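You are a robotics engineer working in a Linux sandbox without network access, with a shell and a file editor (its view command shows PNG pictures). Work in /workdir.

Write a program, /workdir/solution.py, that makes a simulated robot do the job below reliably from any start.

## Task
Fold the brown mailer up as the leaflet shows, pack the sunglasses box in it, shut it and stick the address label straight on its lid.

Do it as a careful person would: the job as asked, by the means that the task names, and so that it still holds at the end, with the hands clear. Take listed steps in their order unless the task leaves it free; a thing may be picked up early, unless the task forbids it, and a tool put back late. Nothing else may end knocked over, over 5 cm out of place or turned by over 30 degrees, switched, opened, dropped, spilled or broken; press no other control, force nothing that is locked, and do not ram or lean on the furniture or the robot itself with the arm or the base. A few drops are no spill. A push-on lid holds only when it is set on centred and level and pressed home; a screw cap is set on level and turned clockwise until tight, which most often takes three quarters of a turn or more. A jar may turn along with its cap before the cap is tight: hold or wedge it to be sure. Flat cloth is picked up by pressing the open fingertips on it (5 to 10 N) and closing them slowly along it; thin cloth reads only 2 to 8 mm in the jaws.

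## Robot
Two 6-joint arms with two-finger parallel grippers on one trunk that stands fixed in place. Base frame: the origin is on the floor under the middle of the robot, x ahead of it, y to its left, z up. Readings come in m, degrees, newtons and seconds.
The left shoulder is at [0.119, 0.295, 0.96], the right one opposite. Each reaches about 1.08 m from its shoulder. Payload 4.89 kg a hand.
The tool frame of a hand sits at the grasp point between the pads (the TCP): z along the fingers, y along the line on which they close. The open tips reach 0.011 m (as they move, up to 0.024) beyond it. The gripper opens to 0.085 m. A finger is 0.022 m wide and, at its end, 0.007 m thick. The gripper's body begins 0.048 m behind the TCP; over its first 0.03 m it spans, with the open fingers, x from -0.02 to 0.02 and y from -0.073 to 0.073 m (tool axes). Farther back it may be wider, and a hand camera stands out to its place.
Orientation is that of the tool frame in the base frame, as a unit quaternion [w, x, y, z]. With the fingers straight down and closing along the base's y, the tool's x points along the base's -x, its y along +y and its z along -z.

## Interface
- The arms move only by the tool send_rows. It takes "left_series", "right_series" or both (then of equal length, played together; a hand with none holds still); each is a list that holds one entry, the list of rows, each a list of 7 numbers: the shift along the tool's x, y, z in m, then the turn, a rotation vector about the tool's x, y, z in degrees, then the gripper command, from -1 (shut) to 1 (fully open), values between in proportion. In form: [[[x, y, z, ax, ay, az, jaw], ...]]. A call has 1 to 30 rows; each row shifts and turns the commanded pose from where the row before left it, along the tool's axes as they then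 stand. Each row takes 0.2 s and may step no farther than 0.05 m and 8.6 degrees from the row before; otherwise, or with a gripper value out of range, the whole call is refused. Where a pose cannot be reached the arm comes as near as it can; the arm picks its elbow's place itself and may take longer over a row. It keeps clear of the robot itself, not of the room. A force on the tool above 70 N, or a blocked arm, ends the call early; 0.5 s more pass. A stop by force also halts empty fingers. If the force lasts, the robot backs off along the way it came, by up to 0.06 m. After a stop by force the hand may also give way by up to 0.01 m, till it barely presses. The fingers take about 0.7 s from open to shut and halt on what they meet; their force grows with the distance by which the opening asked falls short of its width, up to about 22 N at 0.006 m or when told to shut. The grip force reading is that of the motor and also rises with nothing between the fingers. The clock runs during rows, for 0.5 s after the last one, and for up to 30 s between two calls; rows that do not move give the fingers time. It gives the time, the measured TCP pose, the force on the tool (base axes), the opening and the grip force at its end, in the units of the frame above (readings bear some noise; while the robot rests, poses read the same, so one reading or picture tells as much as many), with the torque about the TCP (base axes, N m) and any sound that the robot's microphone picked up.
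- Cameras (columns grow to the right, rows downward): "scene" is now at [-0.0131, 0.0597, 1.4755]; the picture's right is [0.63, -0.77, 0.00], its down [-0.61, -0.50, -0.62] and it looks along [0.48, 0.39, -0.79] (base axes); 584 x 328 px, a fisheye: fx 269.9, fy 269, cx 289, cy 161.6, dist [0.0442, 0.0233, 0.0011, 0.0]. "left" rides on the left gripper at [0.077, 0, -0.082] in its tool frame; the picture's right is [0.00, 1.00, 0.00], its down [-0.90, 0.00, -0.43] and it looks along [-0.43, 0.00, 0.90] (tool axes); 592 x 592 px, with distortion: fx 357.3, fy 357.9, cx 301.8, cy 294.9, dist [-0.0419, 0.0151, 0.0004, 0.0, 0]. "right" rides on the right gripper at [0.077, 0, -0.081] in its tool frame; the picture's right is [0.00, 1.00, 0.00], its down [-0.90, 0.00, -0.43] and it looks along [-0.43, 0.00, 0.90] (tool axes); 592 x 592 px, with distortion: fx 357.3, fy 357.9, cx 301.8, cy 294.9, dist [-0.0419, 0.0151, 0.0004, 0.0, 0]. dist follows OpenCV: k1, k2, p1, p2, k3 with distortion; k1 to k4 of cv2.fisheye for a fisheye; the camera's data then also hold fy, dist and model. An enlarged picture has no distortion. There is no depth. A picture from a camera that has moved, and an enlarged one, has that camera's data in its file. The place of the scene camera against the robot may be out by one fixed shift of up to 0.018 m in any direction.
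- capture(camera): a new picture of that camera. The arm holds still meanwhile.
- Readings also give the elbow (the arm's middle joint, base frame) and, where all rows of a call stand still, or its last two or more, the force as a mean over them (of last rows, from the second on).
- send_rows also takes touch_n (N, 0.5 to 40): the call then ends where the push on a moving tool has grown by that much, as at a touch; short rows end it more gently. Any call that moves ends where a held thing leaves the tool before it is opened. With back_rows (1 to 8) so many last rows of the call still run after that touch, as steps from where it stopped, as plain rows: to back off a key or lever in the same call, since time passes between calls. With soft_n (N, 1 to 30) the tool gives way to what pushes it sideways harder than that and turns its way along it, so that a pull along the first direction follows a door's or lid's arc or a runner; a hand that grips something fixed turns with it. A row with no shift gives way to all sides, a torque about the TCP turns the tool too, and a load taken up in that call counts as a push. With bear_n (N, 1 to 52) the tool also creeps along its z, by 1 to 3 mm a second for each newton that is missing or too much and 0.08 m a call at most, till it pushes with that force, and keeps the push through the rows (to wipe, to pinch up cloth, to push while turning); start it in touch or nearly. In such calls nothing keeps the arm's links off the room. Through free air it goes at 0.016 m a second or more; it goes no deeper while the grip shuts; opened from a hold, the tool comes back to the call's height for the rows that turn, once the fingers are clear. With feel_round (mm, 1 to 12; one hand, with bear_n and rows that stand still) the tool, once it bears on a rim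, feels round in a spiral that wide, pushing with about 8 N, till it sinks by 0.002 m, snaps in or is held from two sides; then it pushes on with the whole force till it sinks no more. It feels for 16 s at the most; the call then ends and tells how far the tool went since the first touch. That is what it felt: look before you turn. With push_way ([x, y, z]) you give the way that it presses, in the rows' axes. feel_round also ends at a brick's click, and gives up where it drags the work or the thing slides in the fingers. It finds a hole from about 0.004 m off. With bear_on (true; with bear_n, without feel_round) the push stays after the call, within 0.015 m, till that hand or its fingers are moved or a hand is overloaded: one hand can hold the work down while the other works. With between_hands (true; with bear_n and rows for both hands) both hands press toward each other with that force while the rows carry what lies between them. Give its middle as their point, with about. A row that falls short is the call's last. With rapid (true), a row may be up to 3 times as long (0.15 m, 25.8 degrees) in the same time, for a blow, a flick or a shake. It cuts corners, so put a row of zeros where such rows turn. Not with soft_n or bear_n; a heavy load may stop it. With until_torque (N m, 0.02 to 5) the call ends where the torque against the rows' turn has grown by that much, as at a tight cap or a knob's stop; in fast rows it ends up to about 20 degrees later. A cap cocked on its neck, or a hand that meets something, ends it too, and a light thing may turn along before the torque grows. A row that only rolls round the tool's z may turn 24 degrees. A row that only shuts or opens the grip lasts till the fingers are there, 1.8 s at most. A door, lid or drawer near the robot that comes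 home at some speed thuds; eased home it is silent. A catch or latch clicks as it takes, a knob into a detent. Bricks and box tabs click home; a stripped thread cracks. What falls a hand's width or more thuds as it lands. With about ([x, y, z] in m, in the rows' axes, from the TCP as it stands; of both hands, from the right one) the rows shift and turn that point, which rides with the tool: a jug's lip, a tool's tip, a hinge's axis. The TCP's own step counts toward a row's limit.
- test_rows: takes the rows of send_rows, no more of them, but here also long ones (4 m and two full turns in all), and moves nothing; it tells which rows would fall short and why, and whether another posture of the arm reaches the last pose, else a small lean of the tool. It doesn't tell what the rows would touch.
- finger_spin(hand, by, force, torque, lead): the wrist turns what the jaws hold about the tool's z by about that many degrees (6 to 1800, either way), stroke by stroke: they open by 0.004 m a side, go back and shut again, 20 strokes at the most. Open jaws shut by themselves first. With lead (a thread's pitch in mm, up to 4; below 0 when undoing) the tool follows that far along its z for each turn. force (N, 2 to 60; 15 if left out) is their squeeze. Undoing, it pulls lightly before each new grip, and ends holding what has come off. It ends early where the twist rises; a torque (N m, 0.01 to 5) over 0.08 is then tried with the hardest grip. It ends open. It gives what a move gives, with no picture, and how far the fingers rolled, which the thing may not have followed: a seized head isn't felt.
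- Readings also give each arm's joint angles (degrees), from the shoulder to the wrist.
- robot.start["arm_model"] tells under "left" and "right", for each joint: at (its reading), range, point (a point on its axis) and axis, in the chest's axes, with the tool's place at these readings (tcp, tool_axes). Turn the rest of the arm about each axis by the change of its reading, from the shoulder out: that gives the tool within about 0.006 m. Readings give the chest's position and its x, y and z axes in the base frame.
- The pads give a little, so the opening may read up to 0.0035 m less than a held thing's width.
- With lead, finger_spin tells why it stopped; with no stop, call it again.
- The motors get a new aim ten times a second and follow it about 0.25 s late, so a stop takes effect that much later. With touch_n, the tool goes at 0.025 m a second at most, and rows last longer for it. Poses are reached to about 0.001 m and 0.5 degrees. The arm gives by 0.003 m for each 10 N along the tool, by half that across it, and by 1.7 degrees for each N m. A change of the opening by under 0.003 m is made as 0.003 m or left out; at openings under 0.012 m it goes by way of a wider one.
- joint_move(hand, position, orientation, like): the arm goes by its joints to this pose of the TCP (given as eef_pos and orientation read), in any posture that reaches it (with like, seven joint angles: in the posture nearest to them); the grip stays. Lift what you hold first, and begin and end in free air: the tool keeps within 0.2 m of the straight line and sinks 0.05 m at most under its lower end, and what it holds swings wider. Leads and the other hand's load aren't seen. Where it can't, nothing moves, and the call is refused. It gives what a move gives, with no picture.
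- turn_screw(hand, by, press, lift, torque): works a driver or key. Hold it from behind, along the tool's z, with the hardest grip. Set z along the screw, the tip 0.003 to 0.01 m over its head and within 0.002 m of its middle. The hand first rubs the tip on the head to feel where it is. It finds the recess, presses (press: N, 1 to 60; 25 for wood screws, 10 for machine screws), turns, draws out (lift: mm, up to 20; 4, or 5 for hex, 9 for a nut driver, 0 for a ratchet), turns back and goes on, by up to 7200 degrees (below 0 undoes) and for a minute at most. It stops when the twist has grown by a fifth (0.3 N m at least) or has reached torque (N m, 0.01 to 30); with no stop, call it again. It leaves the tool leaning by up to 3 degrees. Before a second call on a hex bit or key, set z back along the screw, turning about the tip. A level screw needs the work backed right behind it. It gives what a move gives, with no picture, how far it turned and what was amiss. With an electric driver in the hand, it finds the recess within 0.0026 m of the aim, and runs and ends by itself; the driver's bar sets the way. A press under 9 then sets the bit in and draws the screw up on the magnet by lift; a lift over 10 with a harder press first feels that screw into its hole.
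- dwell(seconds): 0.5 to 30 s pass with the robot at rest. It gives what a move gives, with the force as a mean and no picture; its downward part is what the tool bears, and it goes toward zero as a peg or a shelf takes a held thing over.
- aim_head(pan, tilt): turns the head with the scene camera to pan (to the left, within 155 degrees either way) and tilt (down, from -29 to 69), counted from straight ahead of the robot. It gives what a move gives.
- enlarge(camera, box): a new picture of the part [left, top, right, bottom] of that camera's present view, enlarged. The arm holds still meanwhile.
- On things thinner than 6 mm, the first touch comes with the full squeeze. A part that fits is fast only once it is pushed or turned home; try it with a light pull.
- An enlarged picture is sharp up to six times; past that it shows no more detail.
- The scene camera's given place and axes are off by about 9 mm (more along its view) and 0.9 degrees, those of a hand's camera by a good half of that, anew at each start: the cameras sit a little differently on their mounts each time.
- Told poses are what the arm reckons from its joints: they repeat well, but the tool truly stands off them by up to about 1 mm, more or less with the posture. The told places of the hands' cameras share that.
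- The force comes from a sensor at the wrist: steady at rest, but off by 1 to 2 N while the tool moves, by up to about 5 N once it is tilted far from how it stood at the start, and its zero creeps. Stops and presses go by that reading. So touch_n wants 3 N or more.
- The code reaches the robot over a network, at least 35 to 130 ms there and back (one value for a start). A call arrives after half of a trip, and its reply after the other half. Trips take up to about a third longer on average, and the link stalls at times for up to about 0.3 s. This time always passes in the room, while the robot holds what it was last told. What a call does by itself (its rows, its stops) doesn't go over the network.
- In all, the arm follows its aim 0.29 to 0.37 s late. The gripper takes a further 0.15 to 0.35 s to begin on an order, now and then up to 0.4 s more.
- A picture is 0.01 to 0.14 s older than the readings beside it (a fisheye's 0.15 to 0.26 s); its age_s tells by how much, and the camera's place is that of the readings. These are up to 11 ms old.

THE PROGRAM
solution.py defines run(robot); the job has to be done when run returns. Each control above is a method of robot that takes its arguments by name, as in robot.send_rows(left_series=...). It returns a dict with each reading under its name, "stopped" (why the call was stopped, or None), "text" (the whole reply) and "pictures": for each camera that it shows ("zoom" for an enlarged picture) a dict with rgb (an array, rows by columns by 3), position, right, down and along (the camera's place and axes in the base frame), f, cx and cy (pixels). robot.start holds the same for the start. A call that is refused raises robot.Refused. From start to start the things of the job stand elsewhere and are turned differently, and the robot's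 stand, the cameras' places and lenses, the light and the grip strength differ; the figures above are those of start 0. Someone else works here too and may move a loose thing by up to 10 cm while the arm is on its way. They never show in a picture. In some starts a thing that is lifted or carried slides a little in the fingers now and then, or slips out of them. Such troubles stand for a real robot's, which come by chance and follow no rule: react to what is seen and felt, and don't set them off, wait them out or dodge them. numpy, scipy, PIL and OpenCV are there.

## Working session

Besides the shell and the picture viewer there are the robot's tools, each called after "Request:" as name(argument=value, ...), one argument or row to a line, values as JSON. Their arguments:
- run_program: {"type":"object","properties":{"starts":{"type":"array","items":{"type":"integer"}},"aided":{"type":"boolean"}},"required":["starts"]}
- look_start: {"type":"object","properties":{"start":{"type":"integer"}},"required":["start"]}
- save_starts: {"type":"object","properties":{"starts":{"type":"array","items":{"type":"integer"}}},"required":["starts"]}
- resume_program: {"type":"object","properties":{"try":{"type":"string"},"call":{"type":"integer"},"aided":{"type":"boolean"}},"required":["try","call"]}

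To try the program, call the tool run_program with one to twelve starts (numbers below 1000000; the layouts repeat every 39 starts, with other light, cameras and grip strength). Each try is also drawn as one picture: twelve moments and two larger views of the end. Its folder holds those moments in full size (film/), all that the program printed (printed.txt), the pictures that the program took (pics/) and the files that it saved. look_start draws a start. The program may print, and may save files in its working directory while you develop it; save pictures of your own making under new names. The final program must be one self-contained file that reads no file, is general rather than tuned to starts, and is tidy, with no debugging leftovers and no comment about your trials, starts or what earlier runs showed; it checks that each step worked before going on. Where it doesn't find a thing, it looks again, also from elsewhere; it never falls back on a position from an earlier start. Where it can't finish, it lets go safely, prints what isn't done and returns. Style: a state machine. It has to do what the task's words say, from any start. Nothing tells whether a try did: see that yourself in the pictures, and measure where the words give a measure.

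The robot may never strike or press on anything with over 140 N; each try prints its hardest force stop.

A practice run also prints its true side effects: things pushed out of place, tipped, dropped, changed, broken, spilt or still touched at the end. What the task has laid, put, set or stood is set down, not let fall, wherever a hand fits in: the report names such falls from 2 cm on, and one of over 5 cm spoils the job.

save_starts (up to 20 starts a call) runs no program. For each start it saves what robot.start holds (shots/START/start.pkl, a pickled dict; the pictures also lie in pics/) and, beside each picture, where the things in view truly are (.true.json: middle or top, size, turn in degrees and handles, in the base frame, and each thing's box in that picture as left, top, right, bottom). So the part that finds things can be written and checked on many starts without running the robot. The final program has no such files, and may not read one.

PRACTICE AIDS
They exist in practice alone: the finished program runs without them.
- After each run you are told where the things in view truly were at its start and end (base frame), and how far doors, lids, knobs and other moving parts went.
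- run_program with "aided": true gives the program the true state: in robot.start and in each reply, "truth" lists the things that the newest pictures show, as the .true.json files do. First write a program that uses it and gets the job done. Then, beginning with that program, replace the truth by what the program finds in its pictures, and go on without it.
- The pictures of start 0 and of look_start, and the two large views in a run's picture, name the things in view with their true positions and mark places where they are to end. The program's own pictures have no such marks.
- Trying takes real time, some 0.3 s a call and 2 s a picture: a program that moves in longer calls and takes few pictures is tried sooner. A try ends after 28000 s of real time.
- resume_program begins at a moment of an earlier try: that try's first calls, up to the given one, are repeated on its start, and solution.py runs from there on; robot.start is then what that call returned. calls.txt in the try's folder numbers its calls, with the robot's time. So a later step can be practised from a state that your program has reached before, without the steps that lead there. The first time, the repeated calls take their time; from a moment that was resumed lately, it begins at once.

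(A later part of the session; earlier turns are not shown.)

View /workdir/runs/077_start55017/film.png

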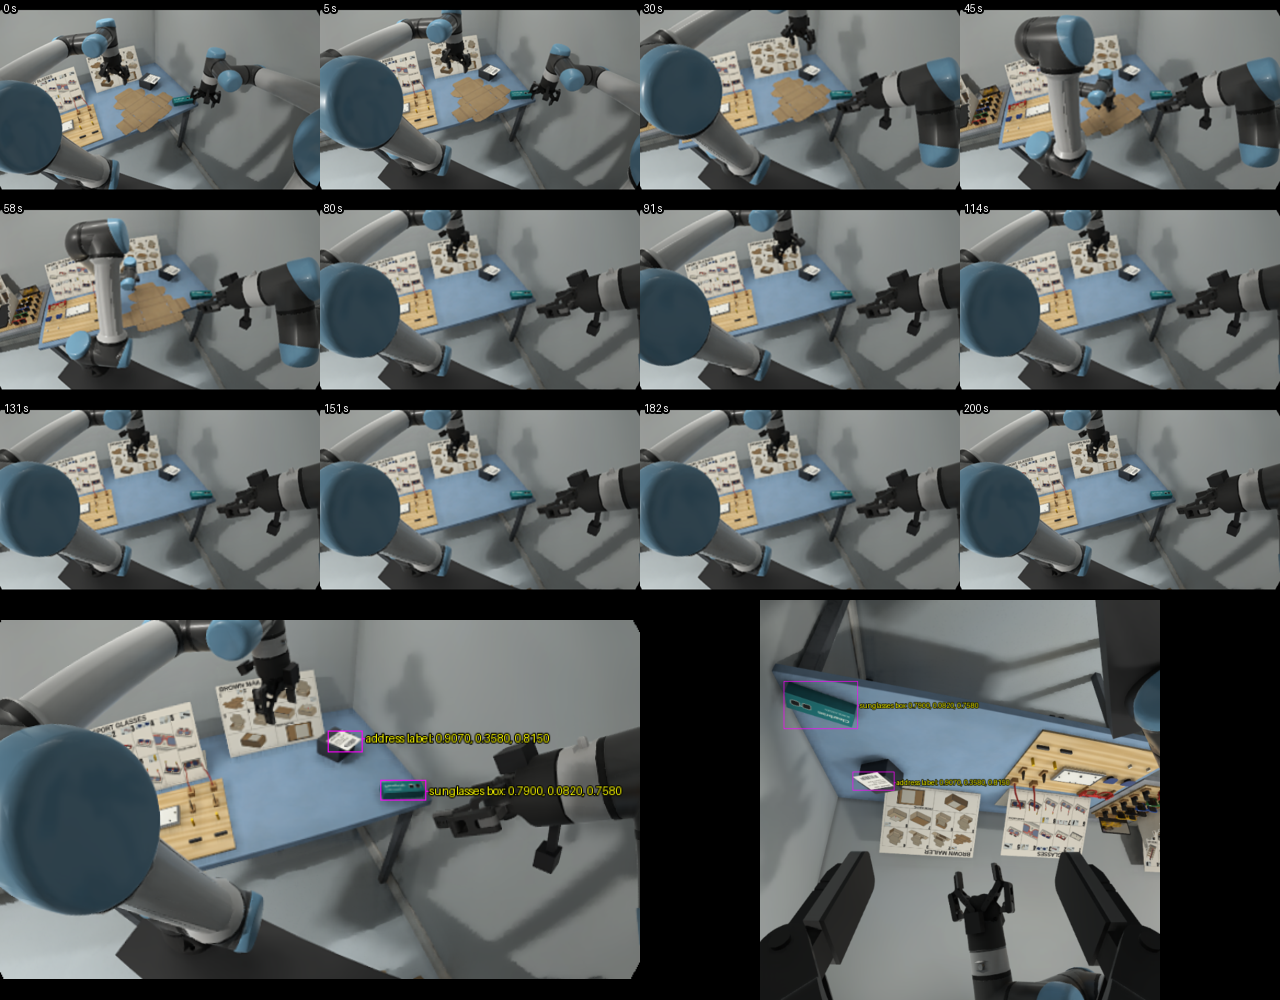

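```bash
cd /workdir && cat src/c_vision.py
```

```text
# ---------------------------------------------------------------- pictures

# Colours are (lightness, warmth, greenness) in logarithms, counted from the colour of the card.
GREY = np.array([0.04, -0.47, -0.04])
COLOUR_TESTS = {
    'brown': lambda light, warm, green: [(warm + 0.28) / 0.1],
    'blue': lambda light, warm, green: [(-0.62 - warm) / 0.08, (0.07 - green) / 0.05, (light + 0.9) / 0.15],
    'teal': lambda light, warm, green: [(green - 0.06) / 0.06, (-0.6 - warm) / 0.1],
    'pale': lambda light, warm, green: [(warm + 0.6) / 0.1, (-0.22 - warm) / 0.1, (light + 0.45) / 0.2],
    'dark': lambda light, warm, green: [(-0.65 - light) / 0.15, (0.08 - green) / 0.05],
}
BALL = np.array([way / length(way) for way in np.indices((3, 3, 3)).reshape(3, -1).T - 1 if way.any()])


class Camera:
    """A lens at a place.  Its error is a shift and a turn in its own axes."""

    def __init__(self, name, picture, error):
        self.name, self.error = name, error
        self.position = np.array(picture['position']) * 1000
        self.axes = np.array([picture['right'], picture['down'], picture['along']]).T
        self.focal = np.array([picture['f'], picture.get('fy', picture['f'])])
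        self.middle = np.array([picture['cx'], picture['cy']])
        self.size = np.array(picture['rgb'].shape[1::-1])
        self.fisheye = picture.get('model') == 'fisheye'
        self.bulge = picture.get('dist', (0, 0))[:2]

    def local(self, points):
        seen = (points - self.position) @ self.axes
        return seen - self.error[:3] - np.cross(np.radians(self.error[3:]), seen)

    def pixels(self, local):
        flat = local[..., :2] / np.maximum(local[..., 2:], 1)
        if any(self.bulge):
            radius = np.linalg.norm(flat, axis=-1, keepdims=True) + 1e-9
            angle = np.arctan(radius) if self.fisheye else radius
            square = np.minimum(angle, 1.5) ** 2
            flat = flat * angle / radius * (1 + self.bulge[0] * square + self.bulge[1] * square ** 2)
        return np.clip(flat * self.focal + self.middle - 0.5, -5000, 5000)

    def fill(self, canvas, local):
        """Paint what a convex solid covers."""
        ahead = local[local[:, 2] > 15]
        if len(ahead) > 2:
            cv2.fillConvexPoly(canvas, cv2.convexHull(np.round(self.pixels(ahead)).astype(np.int32)), 1)


class View(Camera):
    """A picture, together with the parts of it that the arms may hide."""

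    def __init__(self, name, picture, error, tint, rods):
        super().__init__(name, picture, error)
        red, green, blue = np.log(cv2.GaussianBlur(picture['rgb'].astype(np.float32), (0, 0), 1) + 6).transpose(2, 0, 1)
        self.colour = np.dstack([(red + green + blue) / 3, red - blue, green - (red + blue) / 2])
        self.tint, self.maps = tint, {}
        self.hidden = np.zeros(red.shape, np.uint8)
        for one, other, radius in rods:
            joints = np.linspace(one, other, 5)
            for piece in zip(joints, joints[1:]):
                self.fill(self.hidden, self.local(np.concatenate([end + BALL * radius for end in piece])))

    def evidence(self, kind):
        """For each pixel: 1 where it has this colour, -1 where it has not, 0 where there is no telling."""
        if kind not in self.maps:
            colour = (self.colour - self.tint).astype(np.float32).transpose(2, 0, 1)
            match = np.clip(np.min(COLOUR_TESTS[kind](*colour), axis=0), -1, 1)
            unclear = self.hidden > 0
            if kind in ('brown', 'teal'):
                unclear = (unclear | (colour[0] < -0.75)) & (match < 0)
            self.maps[kind] = np.where(unclear, np.float32(0), match)
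        return self.maps[kind]

    def colours(self, local):
        """The colours at those of the points that nothing hides."""
        pixels = self.pixels(local)
        column, row = pixels[((pixels > 0) & (pixels < self.size)).all(axis=1)].astype(int).T
        return self.colour[row, column][self.hidden[row, column] == 0]

    def read(self, kind, local):
        column, row = np.moveaxis(self.pixels(local), -1, 0)
        return map_coordinates(self.evidence(kind), [row, column], order=1)

    def contrast(self, kind, points, normals, depth):
        """The evidence a little inside and a little outside of an outline."""
        return self.read(kind, points - normals * depth), self.read(kind, points + normals * depth)

    def edges(self, kind, points, normals, reach):
        """How far along each normal the thing ends, and how plainly."""
        step, window = reach / 8, 4
        steps = np.arange(-8 - window, 8 + window) + 0.5
        outside = np.maximum(-self.read(kind, points[:, None] + normals[:, None] * steps[:, None] * step), 0)
        sums = np.cumsum(np.pad(outside, ((0, 0), (1, 0))), axis=1)
        before, after = sums[:, window:-window] - sums[:, :-2 * window], sums[:, 2 * window:] - sums[:, window:-window]
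        places = np.arange(-8, 9)
        rows, best = np.arange(len(points)), np.argmax(after - before - 0.08 * abs(places), axis=1)
        before, after = before[rows, best], after[rows, best]
        found = (places[best] + np.clip(window - after - before, -1, 1)) * step
        inside = np.max([self.read(kind, points + normals * (found - depth)[:, None]) for depth in (2.5, 5)], axis=0)
        return found, np.clip(2 * (after - before) / window - 0.8, 0, 1) * np.clip(inside, 0, 1)

    def cover(self, kind, solids):
        """The evidence summed over all that the solids cover, in square mm at the first one's distance."""
        canvas, local = np.zeros_like(self.hidden), self.local(solids)
        for solid in local:
            self.fill(canvas, solid.reshape(-1, 3))
        return self.evidence(kind)[canvas > 0].sum() * (local[0, ..., 2].mean() / self.focal[0]) ** 2


def outline(solids, spacing, room):
    """Points on the outline of convex prisms, as a camera at the origin sees them with this much room outside.

    Gives a function that makes the points from the prisms' corners, and the outward normals.
    """
    count = solids.shape[2]
    ring = np.arange(count)
    first, second = np.r_[ring, ring + count, ring], np.r_[np.roll(ring, 1), np.roll(ring, 1) + count, ring + count]
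    corners = solids.reshape(len(solids), -1, 3)
    normals = np.cross(corners[:, first], corners[:, second])
    sizes = np.linalg.norm(normals, axis=-1)
    normals /= sizes[..., None] + 1e-9
    heights = normals @ corners.transpose(0, 2, 1)
    below, above = heights.max(axis=-1) < 1e-3, heights.min(axis=-1) > -1e-3
    rim = (below | above) & (sizes > 1e-3)
    normals[above] *= -1
    solid, edge = np.nonzero(rim)
    distance = np.linalg.norm(corners[solid, first[edge]] + corners[solid, second[edge]], axis=-1) / 2
    numbers = np.round(sizes[rim] / distance / spacing).astype(int)
    part = np.concatenate([(np.arange(number) + 0.5) / max(number, 1) for number in numbers])[:, None]
    solid, edge = np.repeat(solid, numbers), np.repeat(edge, numbers)

    def place(prisms):
        ends = prisms.reshape(corners.shape)
        return ends[solid, first[edge]] * (1 - part) + ends[solid, second[edge]] * part

    outward, covered = normals[solid, edge], np.zeros(len(part), bool)
    for depth in (2.5, room / 2, room):
        beyond = normals @ (place(solids) + outward * depth).T
        covered |= (np.where(rim[..., None], beyond, -1).max(axis=1) < 1).any(axis=0)
    solid, edge, part = solid[~covered], edge[~covered], part[~covered]
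    return place, outward[~covered]


def search(parts, views, frame, span, turns, step=8):
    """The frame within a span, at one of these turns, in which a thing's outline shows best."""
    offsets = np.arange(-span, span + 1, step)
    shifts = np.array([(x, y, 0) for x in offsets for y in offsets], float)

    def scores(outlines, shifts, most):
        total = np.zeros(len(shifts))
        for view, kind, points, normals in outlines:
            chosen = np.unique(np.linspace(0, len(points) - 1, most).astype(int))
            moved = points[chosen] + (shifts @ view.axes)[:, None]
            total += np.subtract(*view.contrast(kind, moved, normals[chosen], step)).mean(axis=1)
        return total

    options = []
    for turn in turns:
        outlines = []
        for view in views:
            for kind, solids in parts.items():
                local = view.local(frame.moved(turn=turn).out(solids))
                place, normals = outline(local, 10, 2 * step)
                outlines += [(view, kind, place(local), normals)] * (len(normals) > 0)
        likely = shifts[np.argsort(-scores(outlines, shifts, 14))[:60]]
        total = scores(outlines, likely, 100)
        options.append((total.max(), turn, *likely[total.argmax()]))
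    _, turn, *shift = max(options)
    return Frame(frame.centre + shift, frame.yaw + turn)


def support(kind, solids, views):
    """The share of a thing's outline, where it can be seen, that the pictures bear out."""
    agreeing, visible = 0, 10
    for view in views:
        local = view.local(solids)
        place, normals = outline(local, 5, 8)
        points = place(local)
        inside, outside = view.contrast(kind, points, normals, 3 + points[:, 2:] / view.focal[0])
        agreeing += np.sum((inside > 0) & (outside < 0))
        visible += np.sum((inside != 0) & (outside != 0))
    return agreeing / visible


class FreeMap:
    """Where the table top is bare, or the floor lies below."""

    cell, origin = 4.0, np.array([-900, -280, 0])

    def __init__(self, bench, views, known):
        self.bench = bench
        row, column = np.indices((200, 240))
        points = self.origin + np.dstack([column, row, 0 * row]) * self.cell
        bare = np.max([view.read('blue', view.local(bench.out(points))) for view in views], axis=0) > 0.5
        cells = (bare | (points[..., 1] < 12)).astype(np.uint8)
        for corners in known:
            cv2.fillPoly(cells, [self.cell_of(corners).astype(np.int32)], 1)
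        self.cells = cv2.morphologyEx(cells, cv2.MORPH_CLOSE, np.ones((5, 5), np.uint8)) > 0

    def cell_of(self, points):
        return (self.bench.into(points) - self.origin)[..., :2] / self.cell

    def room(self, *polygons):
        """For each cell, its distance from all that stands on the table and from these polygons; below zero inside."""
        taken = (~self.cells).astype(np.uint8)
        for corners in polygons:
            cv2.fillPoly(taken, [self.cell_of(corners).astype(np.int32)], 1)
        return (distance_transform_edt(1 - taken) - distance_transform_edt(taken)) * self.cell


# ---------------------------------------------------------------- finding things

CAMERAS = ('left', 'right', 'scene')
MOUNTING = np.diag([3, 3, 6, 0.3, 0.3, 0.3] * 2 + [10, 10, 14, 0.7, 0.7, 0.7]) ** 2
WOBBLE = np.diag([0.6, 0.6, 0.6, 0.06, 0.06, 0.06] * 3) ** 2
REACHES = (24, 16, 10, 6, 4, 4)
PLAIN = 0.85
PASSABLE = 0.55
BOX_PARTS = {'teal': BOX}
FEEDER_PARTS = {'pale': LABEL + UP * LABEL_CREASE[2], 'dark': FEEDER}
Fit = namedtuple('Fit', 'values share camera_change camera_doubt')


class Eyes:
    """The three cameras.  Things are found by fitting their outlines to the colour edges in all pictures at once."""

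    def __init__(self, rig):
        self.rig = rig
        self.errors, self.doubt = np.zeros((3, 6)), MOUNTING
        self.tints = {name: np.zeros(3) for name in CAMERAS}
        self.cameras = {name: Camera(name, rig.readings['pictures'][name], error)
                        for name, error in zip(CAMERAS, self.errors)}
        self.mounts = {}
        for hand in rig.hands:
            (position, axes), camera = hand.measured(), self.cameras[hand.name]
            self.mounts[hand.name] = hand, (camera.position - position) @ axes, axes.T @ camera.axes

    # -- taking pictures

    def view(self, name, picture):
        rods = [rod for hand in self.rig.hands for rod in hand.shape(own_camera=hand.name == name)]
        return View(name, picture, self.cameras[name].error, self.tints[name], rods)

    def around(self, solids, margin=110, names=CAMERAS):
        """Enlarged pictures of some solids and their surroundings, from each camera that faces them."""
        points, views = solids.reshape(-1, 3), []
        for name in names:
            camera = self.cameras[name]
            if name in self.mounts:
                hand, place, turn = self.mounts[name]
                position, axes = hand.measured()
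                camera.position, camera.axes = position + axes @ place, axes @ turn
            local = camera.local(points)
            pixels = camera.pixels(local)
            if np.mean(((pixels > 0) & (pixels < camera.size)).all(axis=1)) > 0.1:
                pixels = camera.pixels(np.concatenate([local + way * margin for way in (U, -U, V, -V)]))
                box = np.clip([pixels.min(axis=0), pixels.max(axis=0)], 0, camera.size)
                reply = self.rig.robot.enlarge(camera=name, box=[int(side) for side in box.ravel()])
                views.append(self.view(name, reply['pictures']['zoom']))
        return views

    def face(self, place):
        """Turn the head toward a place and take a picture."""
        way = place - self.cameras['scene'].position
        tilt = np.degrees(np.arctan2(-way[2], length(way[:2])))
        self.rig.robot.aim_head(pan=float(bearing(way)), tilt=float(np.clip(tilt, 0, 65)))
        picture = self.rig.robot.capture(camera='scene')['pictures']['scene']
        self.cameras['scene'] = Camera('scene', picture, self.cameras['scene'].error)
        return self.view('scene', picture)

    # -- fitting

    def fit(self, kind, shape, spreads, views, reaches=REACHES, first_errors=None):
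        """The values, near zero by their spreads, for which the solids of shape(values) fit the pictures.

        The cameras' errors are fitted along with them, and so is a margin that blur adds to every outline.
        """
        count, known = len(spreads), self.errors.copy()
        prior = block_diag(np.diag(np.array(spreads, float) ** -2), np.linalg.inv(self.doubt + WOBBLE), 2)
        if first_errors is not None:
            self.errors[:] = first_errors
        state = np.r_[np.zeros(count), (self.errors - known).ravel(), 0]
        for reach in reaches:
            solids = shape(state[:count])
            slopes = [(shape(state[:count] + nudge) - solids) * 10 for nudge in np.eye(count) / 10]
            rows, offsets, weights = [np.zeros((0, len(state)))], [[]], [[]]
            for view in views:
                local = view.local(solids)
                place, normals = outline(local, 5, reach)
                points, first = place(local), count + 6 * CAMERAS.index(view.name)
                found, plainness = view.edges(kind, points, normals, reach)
                row = np.zeros((len(points), len(state)))
                row[:, :count] = np.transpose([np.sum(place(slope) @ view.axes * normals, axis=1) for slope in slopes])
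                row[:, first:first + 6] = np.c_[-normals, np.radians(np.cross(normals, points))]
                row[:, -1] = grain = points[:, 2] / view.focal[0]
                rows.append(row)
                offsets.append(found - state[-1] * grain)
                weights.append(plainness / 2 / (1 + grain ** 2))
            rows, offsets, weights = (np.concatenate(lot) for lot in (rows, offsets, weights))
            change, tolerance = np.zeros(len(state)), reach * 2
            for _ in range(5):
                weighted = rows.T * weights / (1 + ((offsets - rows @ change) / tolerance) ** 2) ** 2
                information = weighted @ rows + prior
                change = np.linalg.solve(information, weighted @ offsets - prior @ state)
                tolerance = max(tolerance / 2, reach / 3)
            state += change
            self.errors[:] = known + state[count:-1].reshape(3, 6)
        share = support(kind, shape(state[:count]), views)
        self.errors[:] = known
        return Fit(state[:count], share, state[count:-1], np.linalg.inv(information)[count:-1, count:-1])

    def learn(self, fit):
        """Keep that part of the cameras' fitted errors which lies in their mounts."""
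        gain = self.doubt @ np.linalg.inv(self.doubt + WOBBLE)
        self.errors += (gain @ fit.camera_change).reshape(3, 6)
        self.doubt = self.doubt + gain @ (fit.camera_doubt - self.doubt - WOBBLE) @ gain.T

    def locate(self, parts, frame, views, spreads=(), turn=30):
        """Fit a thing where it is expected and, unless it shows plainly there, also where it may have been put.

        parts(bends) gives its solids by their colour; the first colour is fitted.
        """
        unbent = parts(np.zeros(len(spreads)))
        kind = next(iter(unbent))

        def settle(start):
            fit = self.fit(kind, lambda v: start.moved(*v[:3]).out(parts(v[3:])[kind]), (20, 20, 8, *spreads), views)
            return start.moved(*fit.values[:3]), fit

        frame_here, here = settle(frame)
        if here.share < PLAIN:
            frame_there, there = settle(search(unbent, views, frame, 120, range(-turn, turn + 1, 6)))
            if there.share > here.share + 0.05:
                return frame_there, there
        return frame_here, here

    def rigid(self, name, parts, frame, views=None, turn=30):
        views = views or self.around(frame.out(np.concatenate(list(parts.values()))))
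        frame, fit = self.locate(lambda bends: parts, frame, views, turn=turn)
        if fit.share < PASSABLE:
            raise Lost(f'the {name} is not to be seen')
        return frame

    # -- the first survey

    def find_blank(self):
        """Find the flat blank with the head's camera, turning the head until it shows."""
        for aside in (0, 450, -450):
            view = self.face(np.array([650, aside, TABLE_HEIGHT]))
            self.tints['scene'][:] = np.median(view.colour[(view.colour[..., 0] > 4) & (view.hidden == 0)], axis=0) - GREY
            frame = search({'brown': BLANK}, [view], Frame((650, 0), 0), 600, range(0, 360, 6), step=12)
            frame, fit = self.locate(lambda bends: {'brown': BLANK}, frame, [view], turn=0)
            if fit.share > PASSABLE:
                self.face(frame.centre)
                return frame
        raise Lost('the mailer is not to be seen')

    def calibrate(self, views, frame):
        """Learn each camera's tint and error from pictures of the flat blank; the first camera leads."""
        self.errors[:], self.doubt = 0, MOUNTING
        guess, middle = np.zeros((3, 6)), np.array([(u, v, CARD) for u in range(-50, 51, 10) for v in range(-40, 181, 10)])
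        for name in dict.fromkeys(view.name for view in views):
            own = [view for view in views if view.name == name]
            colours = np.concatenate([view.colours(view.local(frame.out(middle))) for view in own])
            if len(colours) < 50:
                raise Lost(f'the {name} camera does not see the mailer')
            self.tints[name][:] = np.median(colours, axis=0)
            seeming = search({'brown': BLANK}, own, frame, 96, range(-9, 10, 3))
            frame = seeming if name == views[0].name else frame
            guess[CAMERAS.index(name), :3] = (frame.centre - seeming.centre) @ own[0].axes
        fit = self.fit('brown', lambda v: frame.moved(*v).out(BLANK), (20, 20, 8), views, (24,) + REACHES, guess)
        self.learn(fit)
        frame = frame.moved(*fit.values)
        if min(support('brown', frame.out(BLANK), [view]) for view in views if view.name != 'scene') < PASSABLE:
            raise Lost('the pictures of the mailer do not agree')
        return frame

    def bench(self, views, blank):
        """The frame at the table's front right corner: where the blue of its top ends in two straight lines."""
        def votes(points):
            return sum(view.read('blue', view.local(points)) for view in views)

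        u, v = np.mgrid[-700:701:7, -700:701:7]
        points = blank.out(np.dstack([u, v, 0 * u]))
        blue = votes(points) > 1.5
        _, patches = cv2.connectedComponents((blue | (np.hypot(u, v - 60) < 200)).astype(np.uint8))
        points, options = points[blue & (patches == patches[100, 100])], []
        if len(points) < 500:
            raise Lost('the table top is not to be seen')
        for turn in np.arange(-60, 60, 0.5):
            frame = Frame(blank.centre, bearing(blank.centre) - 90 + turn)
            x, y, _ = frame.into(points).T
            right, front = np.percentile(x, 99.7), np.percentile(y, 0.3)
            options.append((np.sum(x > right - 20) + np.sum(y < front + 20), frame.moved(right, front)))
        guess = max(options, key=lambda option: option[0])[1]
        bench = guess.moved(*self.fit('blue', lambda values: guess.moved(*values).out(TABLE), (20, 20, 8), views).values)
        for edge, inward in ((np.linspace(0 * U, -650 * U), V), (np.linspace(0 * V, 500 * V), -U)):
            if np.mean((votes(bench.out(edge + inward * 12)) > 0.5) & (votes(bench.out(edge - inward * 45)) < -0.5)) < 0.15:
                raise Lost('the edges of the table do not show')
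        return bench

    def find_box(self, views, bench):
        return self.box(search(BOX_PARTS, views, bench.moved(-350, 150), 400, range(0, 180, 10), step=10), views)

    def find_feeder(self, views, bench):
        return self.feeder(search(FEEDER_PARTS, views, bench.moved(-350, 200), 360, range(0, 360, 12), step=7), views)

    # -- later looks

    def box(self, frame, views=None):
        return self.rigid('sunglasses box', BOX_PARTS, frame, views, turn=60)

    def feeder(self, frame, views=None):
        return self.rigid('label', FEEDER_PARTS, frame, views)

    def mailer(self, frame, folds, doubtful=(), names=CAMERAS):
        """The mailer's frame, and its creases with the doubtful ones measured over their whole range."""
        views = self.around(frame.out(mailer_plates(folds)), names=names)
        locked = [side for side in SIDES if folds['inner', side] > 80]
        spreads = [0.3 if name[1] in locked and name[0] != 'wing' else 5 if abs(folds[name]) > 5 else 2.5 for name in CREASES]

        def settle(frame, angles):
            def bent(bends):
                return {name: angles[name] + bend for name, bend in zip(CREASES, bends)}

            frame, fit = self.locate(lambda bends: {'brown': mailer_plates(bent(bends))}, frame, views, spreads)
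            return frame, bent(fit.values[3:]), fit

        frame, angles, fit = settle(frame, folds)
        if fit.share < PLAIN and not locked and 'back' not in doubtful:
            doubtful = ('back', *doubtful)
        for name in doubtful:
            def merit(angle):
                solids = frame.out(mailer_plates({**angles, name: angle}))
                return sum(view.cover('brown', solids) for view in views)

            angle = max(range(-60 if 'ear' in name[0] else 0, {'back': 130, 'front': 82}.get(name, 97), 6), key=merit)
            if abs(angle - angles[name]) > 10 and merit(angle) > merit(angles[name]) + 500:
                other = settle(frame, {**angles, name: angle})
                if other[2].share > fit.share - 0.02:
                    frame, angles, fit = other
        if fit.share < PASSABLE:
            raise Lost('the mailer is not to be seen')
        if fit.share > PLAIN:
            self.learn(fit)
        return frame, {**folds, **{name: angles[name] for name in doubtful}}

    def posed(self, name, kind, solids, place, axes, spreads, sideways=(0,), names=CAMERAS):
        """Where a thing off the table is, given where it should be: its place and its axes in the base frame."""
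        def pose(values):
            return place + axes @ values[:3], axes @ turned(values[3:])

        def shape(values):
            origin, turn = pose(values)
            return origin + solids @ turn.T

        views, options = self.around(shape(np.zeros(6)), 50, names), []
        for start in (np.r_[shift, np.zeros(5)] for shift in sideways):
            fit = self.fit(kind, lambda values: shape(start + values), spreads, views, REACHES[1:])
            options.append((fit.share, start + fit.values))
        share, values = max(options, key=lambda option: option[0])
        if share < PASSABLE:
            raise Lost(f'the {name} is not where it should be')
        return pose(values)

    def shows(self, kind, points):
        """The greatest share of these points that has a colour in any one picture."""
        return max((np.mean(view.read(kind, view.local(points)) > 0) for view in self.around(points, 30)), default=0)
```

```bash
cd /workdir && md5sum solution.py && wc -l src/*.py && ls runs/077_start55017 && cat runs/077_start55017/printed.txt && sed -n 20,52p runs/077_start55017/calls.txt | cut -c1-260
```

```text
695c5f22a9d53472b0bcef549f8aee51  solution.py
  184 src/a_geometry.py
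  242 src/b_hand.py
  468 src/c_vision.py
  997 src/d_job.py
 1891 total
calls.txt
film
film.png
pics
printed.txt
solution.py
align: the mailer is not to be seen
the mailer is not to be seen; looking again
the mailer is not to be seen; looking again
the mailer is not to be seen; looking again
recover: looking from other sides did not help
the mailer is not to be seen; looking again
the mailer is not to be seen; looking again
the mailer is not to be seen; looking again
recover: looking from other sides did not help
the mailer is not to be seen; looking again
the mailer is not to be seen; looking again
the mailer is not to be seen; looking again
recover: looking from other sides did not help
the mailer is not to be seen; looking again
the mailer is not to be seen; looking again
the mailer is not to be seen; looking again
recover: looking from other sides did not help
the mailer is not to be seen; looking again
the mailer is not to be seen; looking again
the mailer is not to be seen; looking again
recover: looking from other sides did not help
the mailer is not to be seen; looking again
the mailer is not to be seen; looking again
the mailer is not to be seen; looking again
recover: looking from other sides did not help
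the mailer is not to be seen; looking again
the mailer is not to be seen; looking again
the mailer is not to be seen; looking again
recover: looking from other sides did not help
the mailer is not to be seen; looking again
the mailer is not to be seen; looking again
the mailer is not to be seen; looking again
recover: looking from other sides did not help
Not done: folding the mailer, packing the sunglasses box, shutting the mailer, sticking the label on
20 29.8 s send_rows
21 33.2 s send_rows
22 33.3 s enlarge
23 33.4 s enlarge
24 33.5 s enlarge
25 35.5 s send_rows
26 37.9 s send_rows
27 40.3 s send_rows
28 44.9 s send_rows
29 46.9 s send_rows
30 47.0 s enlarge
31 47.1 s enlarge
32 47.2 s enlarge
33 50.1 s send_rows
34 50.2 s enlarge
35 50.3 s enlarge
36 50.4 s enlarge
37 52.4 s send_rows
38 57.5 s send_rows
39 59.7 s send_rows
40 59.8 s enlarge
41 59.9 s enlarge
42 60.0 s enlarge
43 62.5 s send_rows
44 64.1 s send_rows
45 65.7 s send_rows
46 68.7 s send_rows
47 68.8 s enlarge
48 68.9 s enlarge
49 69.0 s enlarge
50 73.2 s send_rows
51 73.3 s enlarge
52 73.5 s enlarge
```

```bash
cd /workdir && cat src/d_job.py | sed -n 1,330p
```

```text
# ---------------------------------------------------------------- paths of the fingers

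def pushing(crease, flat, upright, radius, angles, pose):
    """Waypoints that push a flap round its crease; it points along flat at 0 degrees and along upright at 90."""
    waypoints = []
    for angle in angles:
        now = pose(angle) if callable(pose) else pose
        along, face = flat * cosd(angle) + upright * sind(angle), upright * cosd(angle) - flat * sind(angle)
        depth = CARD / 2 + abs(face @ tool_axes(now)[:, :2]) @ (11, 7)
        waypoints.append((crease + along * radius - face * depth, now))
    return waypoints


def raising(crease, flat, size, overlap, angles, pose):
    """Waypoints that carry a flap's free edge on the fingers' side, then push with their tips once it is steeper."""
    waypoints = []
    for angle in angles:
        now = pose(angle) if callable(pose) else pose
        across, closing, forward = tool_axes(now).T
        along, face = flat * cosd(angle) + UP * sind(angle), UP * cosd(angle) - flat * sind(angle)
        if forward @ face < 0:
            edge = crease + along * size - face * (CARD / 2 + 7 * abs(closing @ face))
            waypoints.append((edge - 11 * np.sign(across @ face) * across + forward * overlap, now))
        else:
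            waypoints += pushing(crease, flat, UP, size - overlap, [angle], now)
    return waypoints


def sloping(angle):
    """The way along a sheet that rises toward the front at this angle."""
    return np.array([0, -cosd(angle), sind(angle)])


def label_pose(slope, skew, camera_side):
    """Jaws that hold such a sheet by its faces, the wrist swung to the left in its plane by skew."""
    forward = sind(skew) * U - cosd(skew) * sloping(slope)
    across = camera_side * (cosd(skew) * U + sind(skew) * sloping(slope))
    return attitude_of(np.c_[across, np.cross(forward, across), forward], 0)


def astride_tuck(lid, tuck, reach):
    """A point on the outside of the lid near its front edge, and one on the outside of the tuck flap."""
    def along(angle):
        return np.array([0, -sind(angle), cosd(angle)])

    corner = np.array([0, 59, 64.2]) + 114.9 * along(lid)
    return (corner - 30 * along(lid) + CARD / 2 * along(lid - 90),
            corner + reach * along(lid + tuck) + CARD / 2 * along(lid + tuck - 90))


# ---------------------------------------------------------------- the job

# Working places in the bench frame, whose origin is the table's front right corner.
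OVERHANG_PLACE = (-464, 35)
SIDE_PLACE = (-485, 101)
PACKING_PLACE = (-444, 165)
PICKING_ZONES = {'left': ((-215, 55), (-160, 95)), 'right': ((-225, 55), (-215, 95))}
BLANK_ROOM = -217

FIRST_STATE = 'survey'
STAGING = {**dict.fromkeys(('lift_back', 'raise_back', 'raise_front'), 'align'),
           **dict.fromkeys(('fold_ears', 'raise_side', 'roll_side', 'crease_tuck', 'fold_wing'), 'present_side'),
           **dict.fromkeys(('fetch_box', 'square_wings'), 'face_front')}
TASKS = (('folding the mailer', 'fetch_box'), ('packing the sunglasses box', 'square_wings'),
         ('shutting the mailer', 'peel_label'), ('sticking the label on', 'done'))
VIEWPOINTS = ((-85, 470), (0, 520), (85, 470))
SQUARE_ENOUGH = 3
RAISED = 13
LONGEST_SLIDE = 130
UPRIGHT = 86
GENTLE_GRIP = 2.5
GRIP_DEPTH = 14
LABEL_PLACE = np.array([15.0, 1.5, 65.0])
PINCH_SIDEWAYS = -35.0


class Job:
    """The state machine.  Each state is a method that does one step, checks it and names the next state.

    A state that meets trouble leads to recover, from there to the state that lays the mailer ready, and back.
    """

    def __init__(self, robot):
        self.rig = Rig(robot)
        self.eyes = Eyes(self.rig)
        self.near = self.far = self.bench = self.free = None
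        self.mailer = self.station = self.box = self.feeder = None
        self.folds = dict.fromkeys(CREASES, 0)
        self.step, self.side = FIRST_STATE, 0
        self.pinch = self.load = self.grasp = None

    def work(self):
        state, visits = FIRST_STATE, Counter()
        while state != 'done':
            visits[state, self.side] += 1
            if visits[state, self.side] > (8 if state == 'recover' else 5):
                return self.give_up(visits)
            if state != 'recover' and state not in STAGING.values():
                self.step = state
            try:
                state = getattr(self, state)()
            except (Trouble, self.rig.robot.Refused) as trouble:
                print(f'{state}: {trouble}')
                state = 'recover'
        print('The mailer is folded, packed, shut and labelled.')

    def staged(self, step):
        """Go on to a step by way of the state that lays the mailer ready for it."""
        self.step = step
        return STAGING.get(step, step)

    # -- trouble

    def free_hands(self):
        """Let go of the mailer and back away from it; the sunglasses box or the label stays in the hand."""
        if self.load == 'box' and self.near.squeeze < GENTLE_GRIP / 2:
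            self.load = None
        for hand in (self.far, self.near):
            hand.lead_with()
            hand.resync()
            hand.carrying = False
            if hand is self.near and self.pinch is not None:
                self.rig.frame = self.mailer
                self.let_go()
            if hand.tip[2] < 250:
                if (hand.width > 1 or not hand.pinning) and not (self.load and hand is self.near):
                    hand.grip(min(FULL_GAP, hand.gap + 14), wait=0.4)
                hand.withdraw(200)

    def recover(self):
        """Free the hands, find the things again and take the interrupted step up anew."""
        if self.step == 'survey':
            for hand in self.rig.hands:
                hand.resync()
                hand.fly((self.rig.frame.into(hand.shoulder + (340, 0, 80)), attitude(hand.pose[0] - self.rig.frame.yaw)))
            return 'survey'
        self.free_hands()
        self.stand_off(740)
        if self.load:
            return 'pack' if self.load == 'box' else 'stick_label'
        side = self.side
        doubtful = {'lift_back': ['back'], 'raise_back': ['back'], 'raise_front': ['back', 'front'],
                    'raise_side': [('outer', side), ('top', side)],
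                    'roll_side': [('outer', side), ('top', side), ('inner', side)],
                    'crease_tuck': ['tuck'], 'fold_wing': [('wing', side)], 'shut': ['lid', 'tuck']}
        self.seek(self.mailer.centre, lambda: self.measure(*doubtful.get(self.step, ())))
        if self.step in ('make_room', 'fetch_box', 'pick_box', 'pack'):
            if self.step == 'pack' and self.packed():
                return self.staged('square_wings')
            area = self.bench.out(WORK_AREA)
            self.box = self.seek(self.box.centre, lambda: self.eyes.find_box(self.eyes.around(area), self.bench))
            return self.staged('make_room' if self.step == 'make_room' else 'fetch_box')
        if self.step in ('peel_label', 'stick_label'):
            self.feeder = self.seek(self.feeder.centre, lambda: self.eyes.feeder(self.feeder))
            return 'peel_label'
        if self.step == 'shut':
            return self.staged('square_wings')
        if self.step == 'lift_back' and self.folds['back'] > RAISED:
            return self.staged('raise_back')
        if self.step == 'roll_side' and self.folds['top', side] < 20:
            return self.staged('raise_side')
        return self.staged(self.step)

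    def give_up(self, visits):
        reached = {state for state, _ in visits}
        print('Not done:', ', '.join(task for task, following in TASKS if following not in reached))
        if self.bench is None:
            return
        try:
            self.free_hands()
            if self.load == 'box':
                hand, self.rig.frame = self.near, self.bench
                place = np.array([*PICKING_ZONES[hand.name][0], 0])
                hand.fly(hand.above(280), (place + UP * 280, attitude(hand.easiest(0, 180))), (place + UP * 60,))
                hand.feel((place + UP * 5,))
                hand.grip(FULL_GAP, wait=0.6)
                hand.withdraw(200)
        except (Trouble, self.rig.robot.Refused) as trouble:
            print(f'The hands could not be cleared: {trouble}')

    # -- looking

    def place_mailer(self, frame):
        self.mailer = self.rig.frame = frame

    def measure(self, *doubtful):
        """Measure the mailer's place and creases afresh; tell how far off it was."""
        names = [hand.name for hand in self.rig.hands if not hand.pinning] + ['scene']
        frame, self.folds = self.eyes.mailer(self.mailer, self.folds, doubtful, names)
        distance, turn = self.mailer.offset(frame)
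        self.place_mailer(frame)
        return distance + 3 * turn

    def look(self, *doubtful):
        """Measure in the middle of a step, which cannot go on if the mailer has moved far."""
        if self.measure(*doubtful) > 30:
            raise Trouble('the mailer has moved')

    def displaced(self):
        distance, turn = self.mailer.offset(self.station)
        return distance > 22 or turn > 7

    def hover(self, hand, *waypoints, anywhere=False):
        """Fly to a place over the mailer and look from there, following it if it has been moved."""
        for _ in range(4):
            hand.fly(*waypoints)
            still = self.measure() < 15
            if not anywhere and self.displaced():
                break
            if still:
                return
            waypoints = hand.above(self.height() + 20), (at_height(waypoints[-1][0], self.height() + 20),), waypoints[-1]
        raise Trouble('the mailer has been moved')

    def height(self):
        """A height at which the fingertips pass over all of the mailer and the things beside it."""
        return max(130, mailer_plates(self.folds)[..., 2].max() + 20)

    def hold_down(self, hand, place, pose, force=30):
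        hand.lead_with()
        self.hover(hand, (place + wristward(pose) * 130, pose, 0))
        hand.pin(place, pose, force=force)
        self.look()

    def stand_off(self, distance=660):
        """Take the far hand out of the way, to where it sees the mailer; only the left one has room to swing out."""
        hand, self.rig.frame, target = self.far, self.mailer, UP * 40
        if self.bench:
            target = self.mailer.into(self.bench.out((*SIDE_PLACE, 40)))
        toward = bearing(self.mailer.into(hand.shoulder) - target) - (24 if hand.side < 0 else 0)
        hand.fly(hand.above(200), hand.sighting(target, distance, attitude(toward, 40, toward)), step=45)

    def sight(self, place, swing, distance):
        """Bring the near hand's camera over a place in the base frame."""
        hand, target = self.near, self.rig.frame.into(place)
        home = bearing(self.rig.frame.into(hand.shoulder) - target)
        hand.fly(hand.above(300), hand.sighting(target, distance, attitude(home + swing, 8, home)), step=45)

    def seek(self, place, find):
        """Look at a place from one side after another, keeping clear of the wall, until a thing is found."""
        x, y, _ = self.bench.into(place)
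        for swing, distance in VIEWPOINTS[1:] + VIEWPOINTS[:1]:
            self.sight(self.bench.out((min(x, -340), max(y, 100), 40)), swing, distance)
            try:
                return find()
            except Lost as lost:
                print(f'{lost}; looking again')
        raise Trouble('looking from other sides did not help')

    def survey(self):
        """Find the blank, calibrate the cameras on it, then find the table's corner and the other things."""
        self.place_mailer(self.eyes.find_blank())
        self.near, self.far = sorted(self.rig.hands, key=lambda hand: length(hand.shoulder - self.mailer.centre))
        self.stand_off()
        blank, views = self.mailer.out(BLANK), []
        for viewpoint in VIEWPOINTS:
            self.sight(self.mailer.out(V * 70), *viewpoint)
            views += self.eyes.around(blank, 300, (self.near.name, 'scene'))
        views += self.eyes.around(blank, 200, [self.far.name])
        self.place_mailer(self.eyes.calibrate(views, self.mailer))
        self.bench = bench = self.eyes.bench(views, self.mailer)

        def find_things():
            fresh = self.eyes.around(bench.out(WORK_AREA), 50)
            views.extend(fresh)
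            return self.eyes.find_box(fresh, bench), self.eyes.find_feeder(fresh, bench)

        self.box, self.feeder = self.seek(bench.centre, find_things)
        known = [*self.mailer.out(BLANK[:, 0]), self.box.out(BOX[0, 0] * 1.15), self.feeder.out(FEEDER_BERTH)]
        self.free = FreeMap(bench, views, known)
        self.stand_off()
        return 'make_room'

    # -- laying the blank ready

    def over_box(self, waypoint):
        """Fly to a waypoint that depends on the box's top and look; tell whether the box is where it was thought."""
        hand, self.rig.frame = self.near, self.bench
        hand.lead_with()
        place, pose, gap = waypoint(self.box_top())
        past_mailer = at_height(0.3 * hand.tip + 0.7 * place, max(place[2], self.height() + 20))
        hand.fly(hand.above(self.height() + 20), (past_mailer, pose, gap), (place,))
        before, self.box = self.box, self.eyes.box(self.box)
        return before.offset(self.box)[0] < 12

    def box_top(self):
        return self.bench.into(self.box.out(UP * BOX_SIZE[2]))

    def shove_box(self, shift):
        """Slide the sunglasses box over the table under a fingertip, unless it is found to have been moved."""
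        hand = self.near
        pose = last_pose = attitude(300, 33, 205) if hand.side > 0 else attitude(240, 20, 225)
        if hand.side < 0 and self.folds['back'] > RAISED:
            pose, last_pose = attitude(222, 12, 225), attitude(240)
        if self.over_box(lambda top: (top + wristward(pose) * max(200, self.height()), pose, 0)):
            hand.land(self.box_top(), pose, height=30, force=4)
            hand.press(9)
            hand.press(9, (hand.tip + at_height(shift, 0) * 1.1, last_pose), step=8)
            hand.withdraw(235)
            self.box = self.eyes.box(Frame(self.box.centre + self.bench.axes @ at_height(shift, 0), self.box.yaw))

    def make_room(self):
        """Get the sunglasses box out of the blank's way."""
        left, front, _ = self.bench.into(self.box.out(BOX[0, 0])).min(axis=0)
        if left > BLANK_ROOM - 5:
            return self.staged('lift_back')
        self.shove_box((BLANK_ROOM + 12 - left, max(0, 24 - front)))
        return 'make_room'

    def align(self):
        """Turn and slide the blank until its front wall sticks out over the table's edge."""
        self.station = goal = self.bench.moved(*OVERHANG_PLACE)
        self.rig.frame, raised = self.mailer, self.folds['back'] > RAISED
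        for _ in range(30):
            distance, turn = self.mailer.offset(goal)
            if distance < 6 and turn < SQUARE_ENOUGH:
                return self.step
            if raised:
                turn, place = wrap(goal.yaw - self.mailer.yaw) * (distance < 20 and turn >= SQUARE_ENOUGH), goal.centre
            else:
                turn, place = next_move(self.mailer, goal, self.free, self.box, self.feeder, self.near.shoulder)
            if turn:
                self.turn_blank(turn, raised)
            else:
                self.slide_blank(place, raised)
            self.measure()
        raise Trouble('the blank does not come to lie at the table\'s edge')

    def over_blank(self, spot, pose):
```

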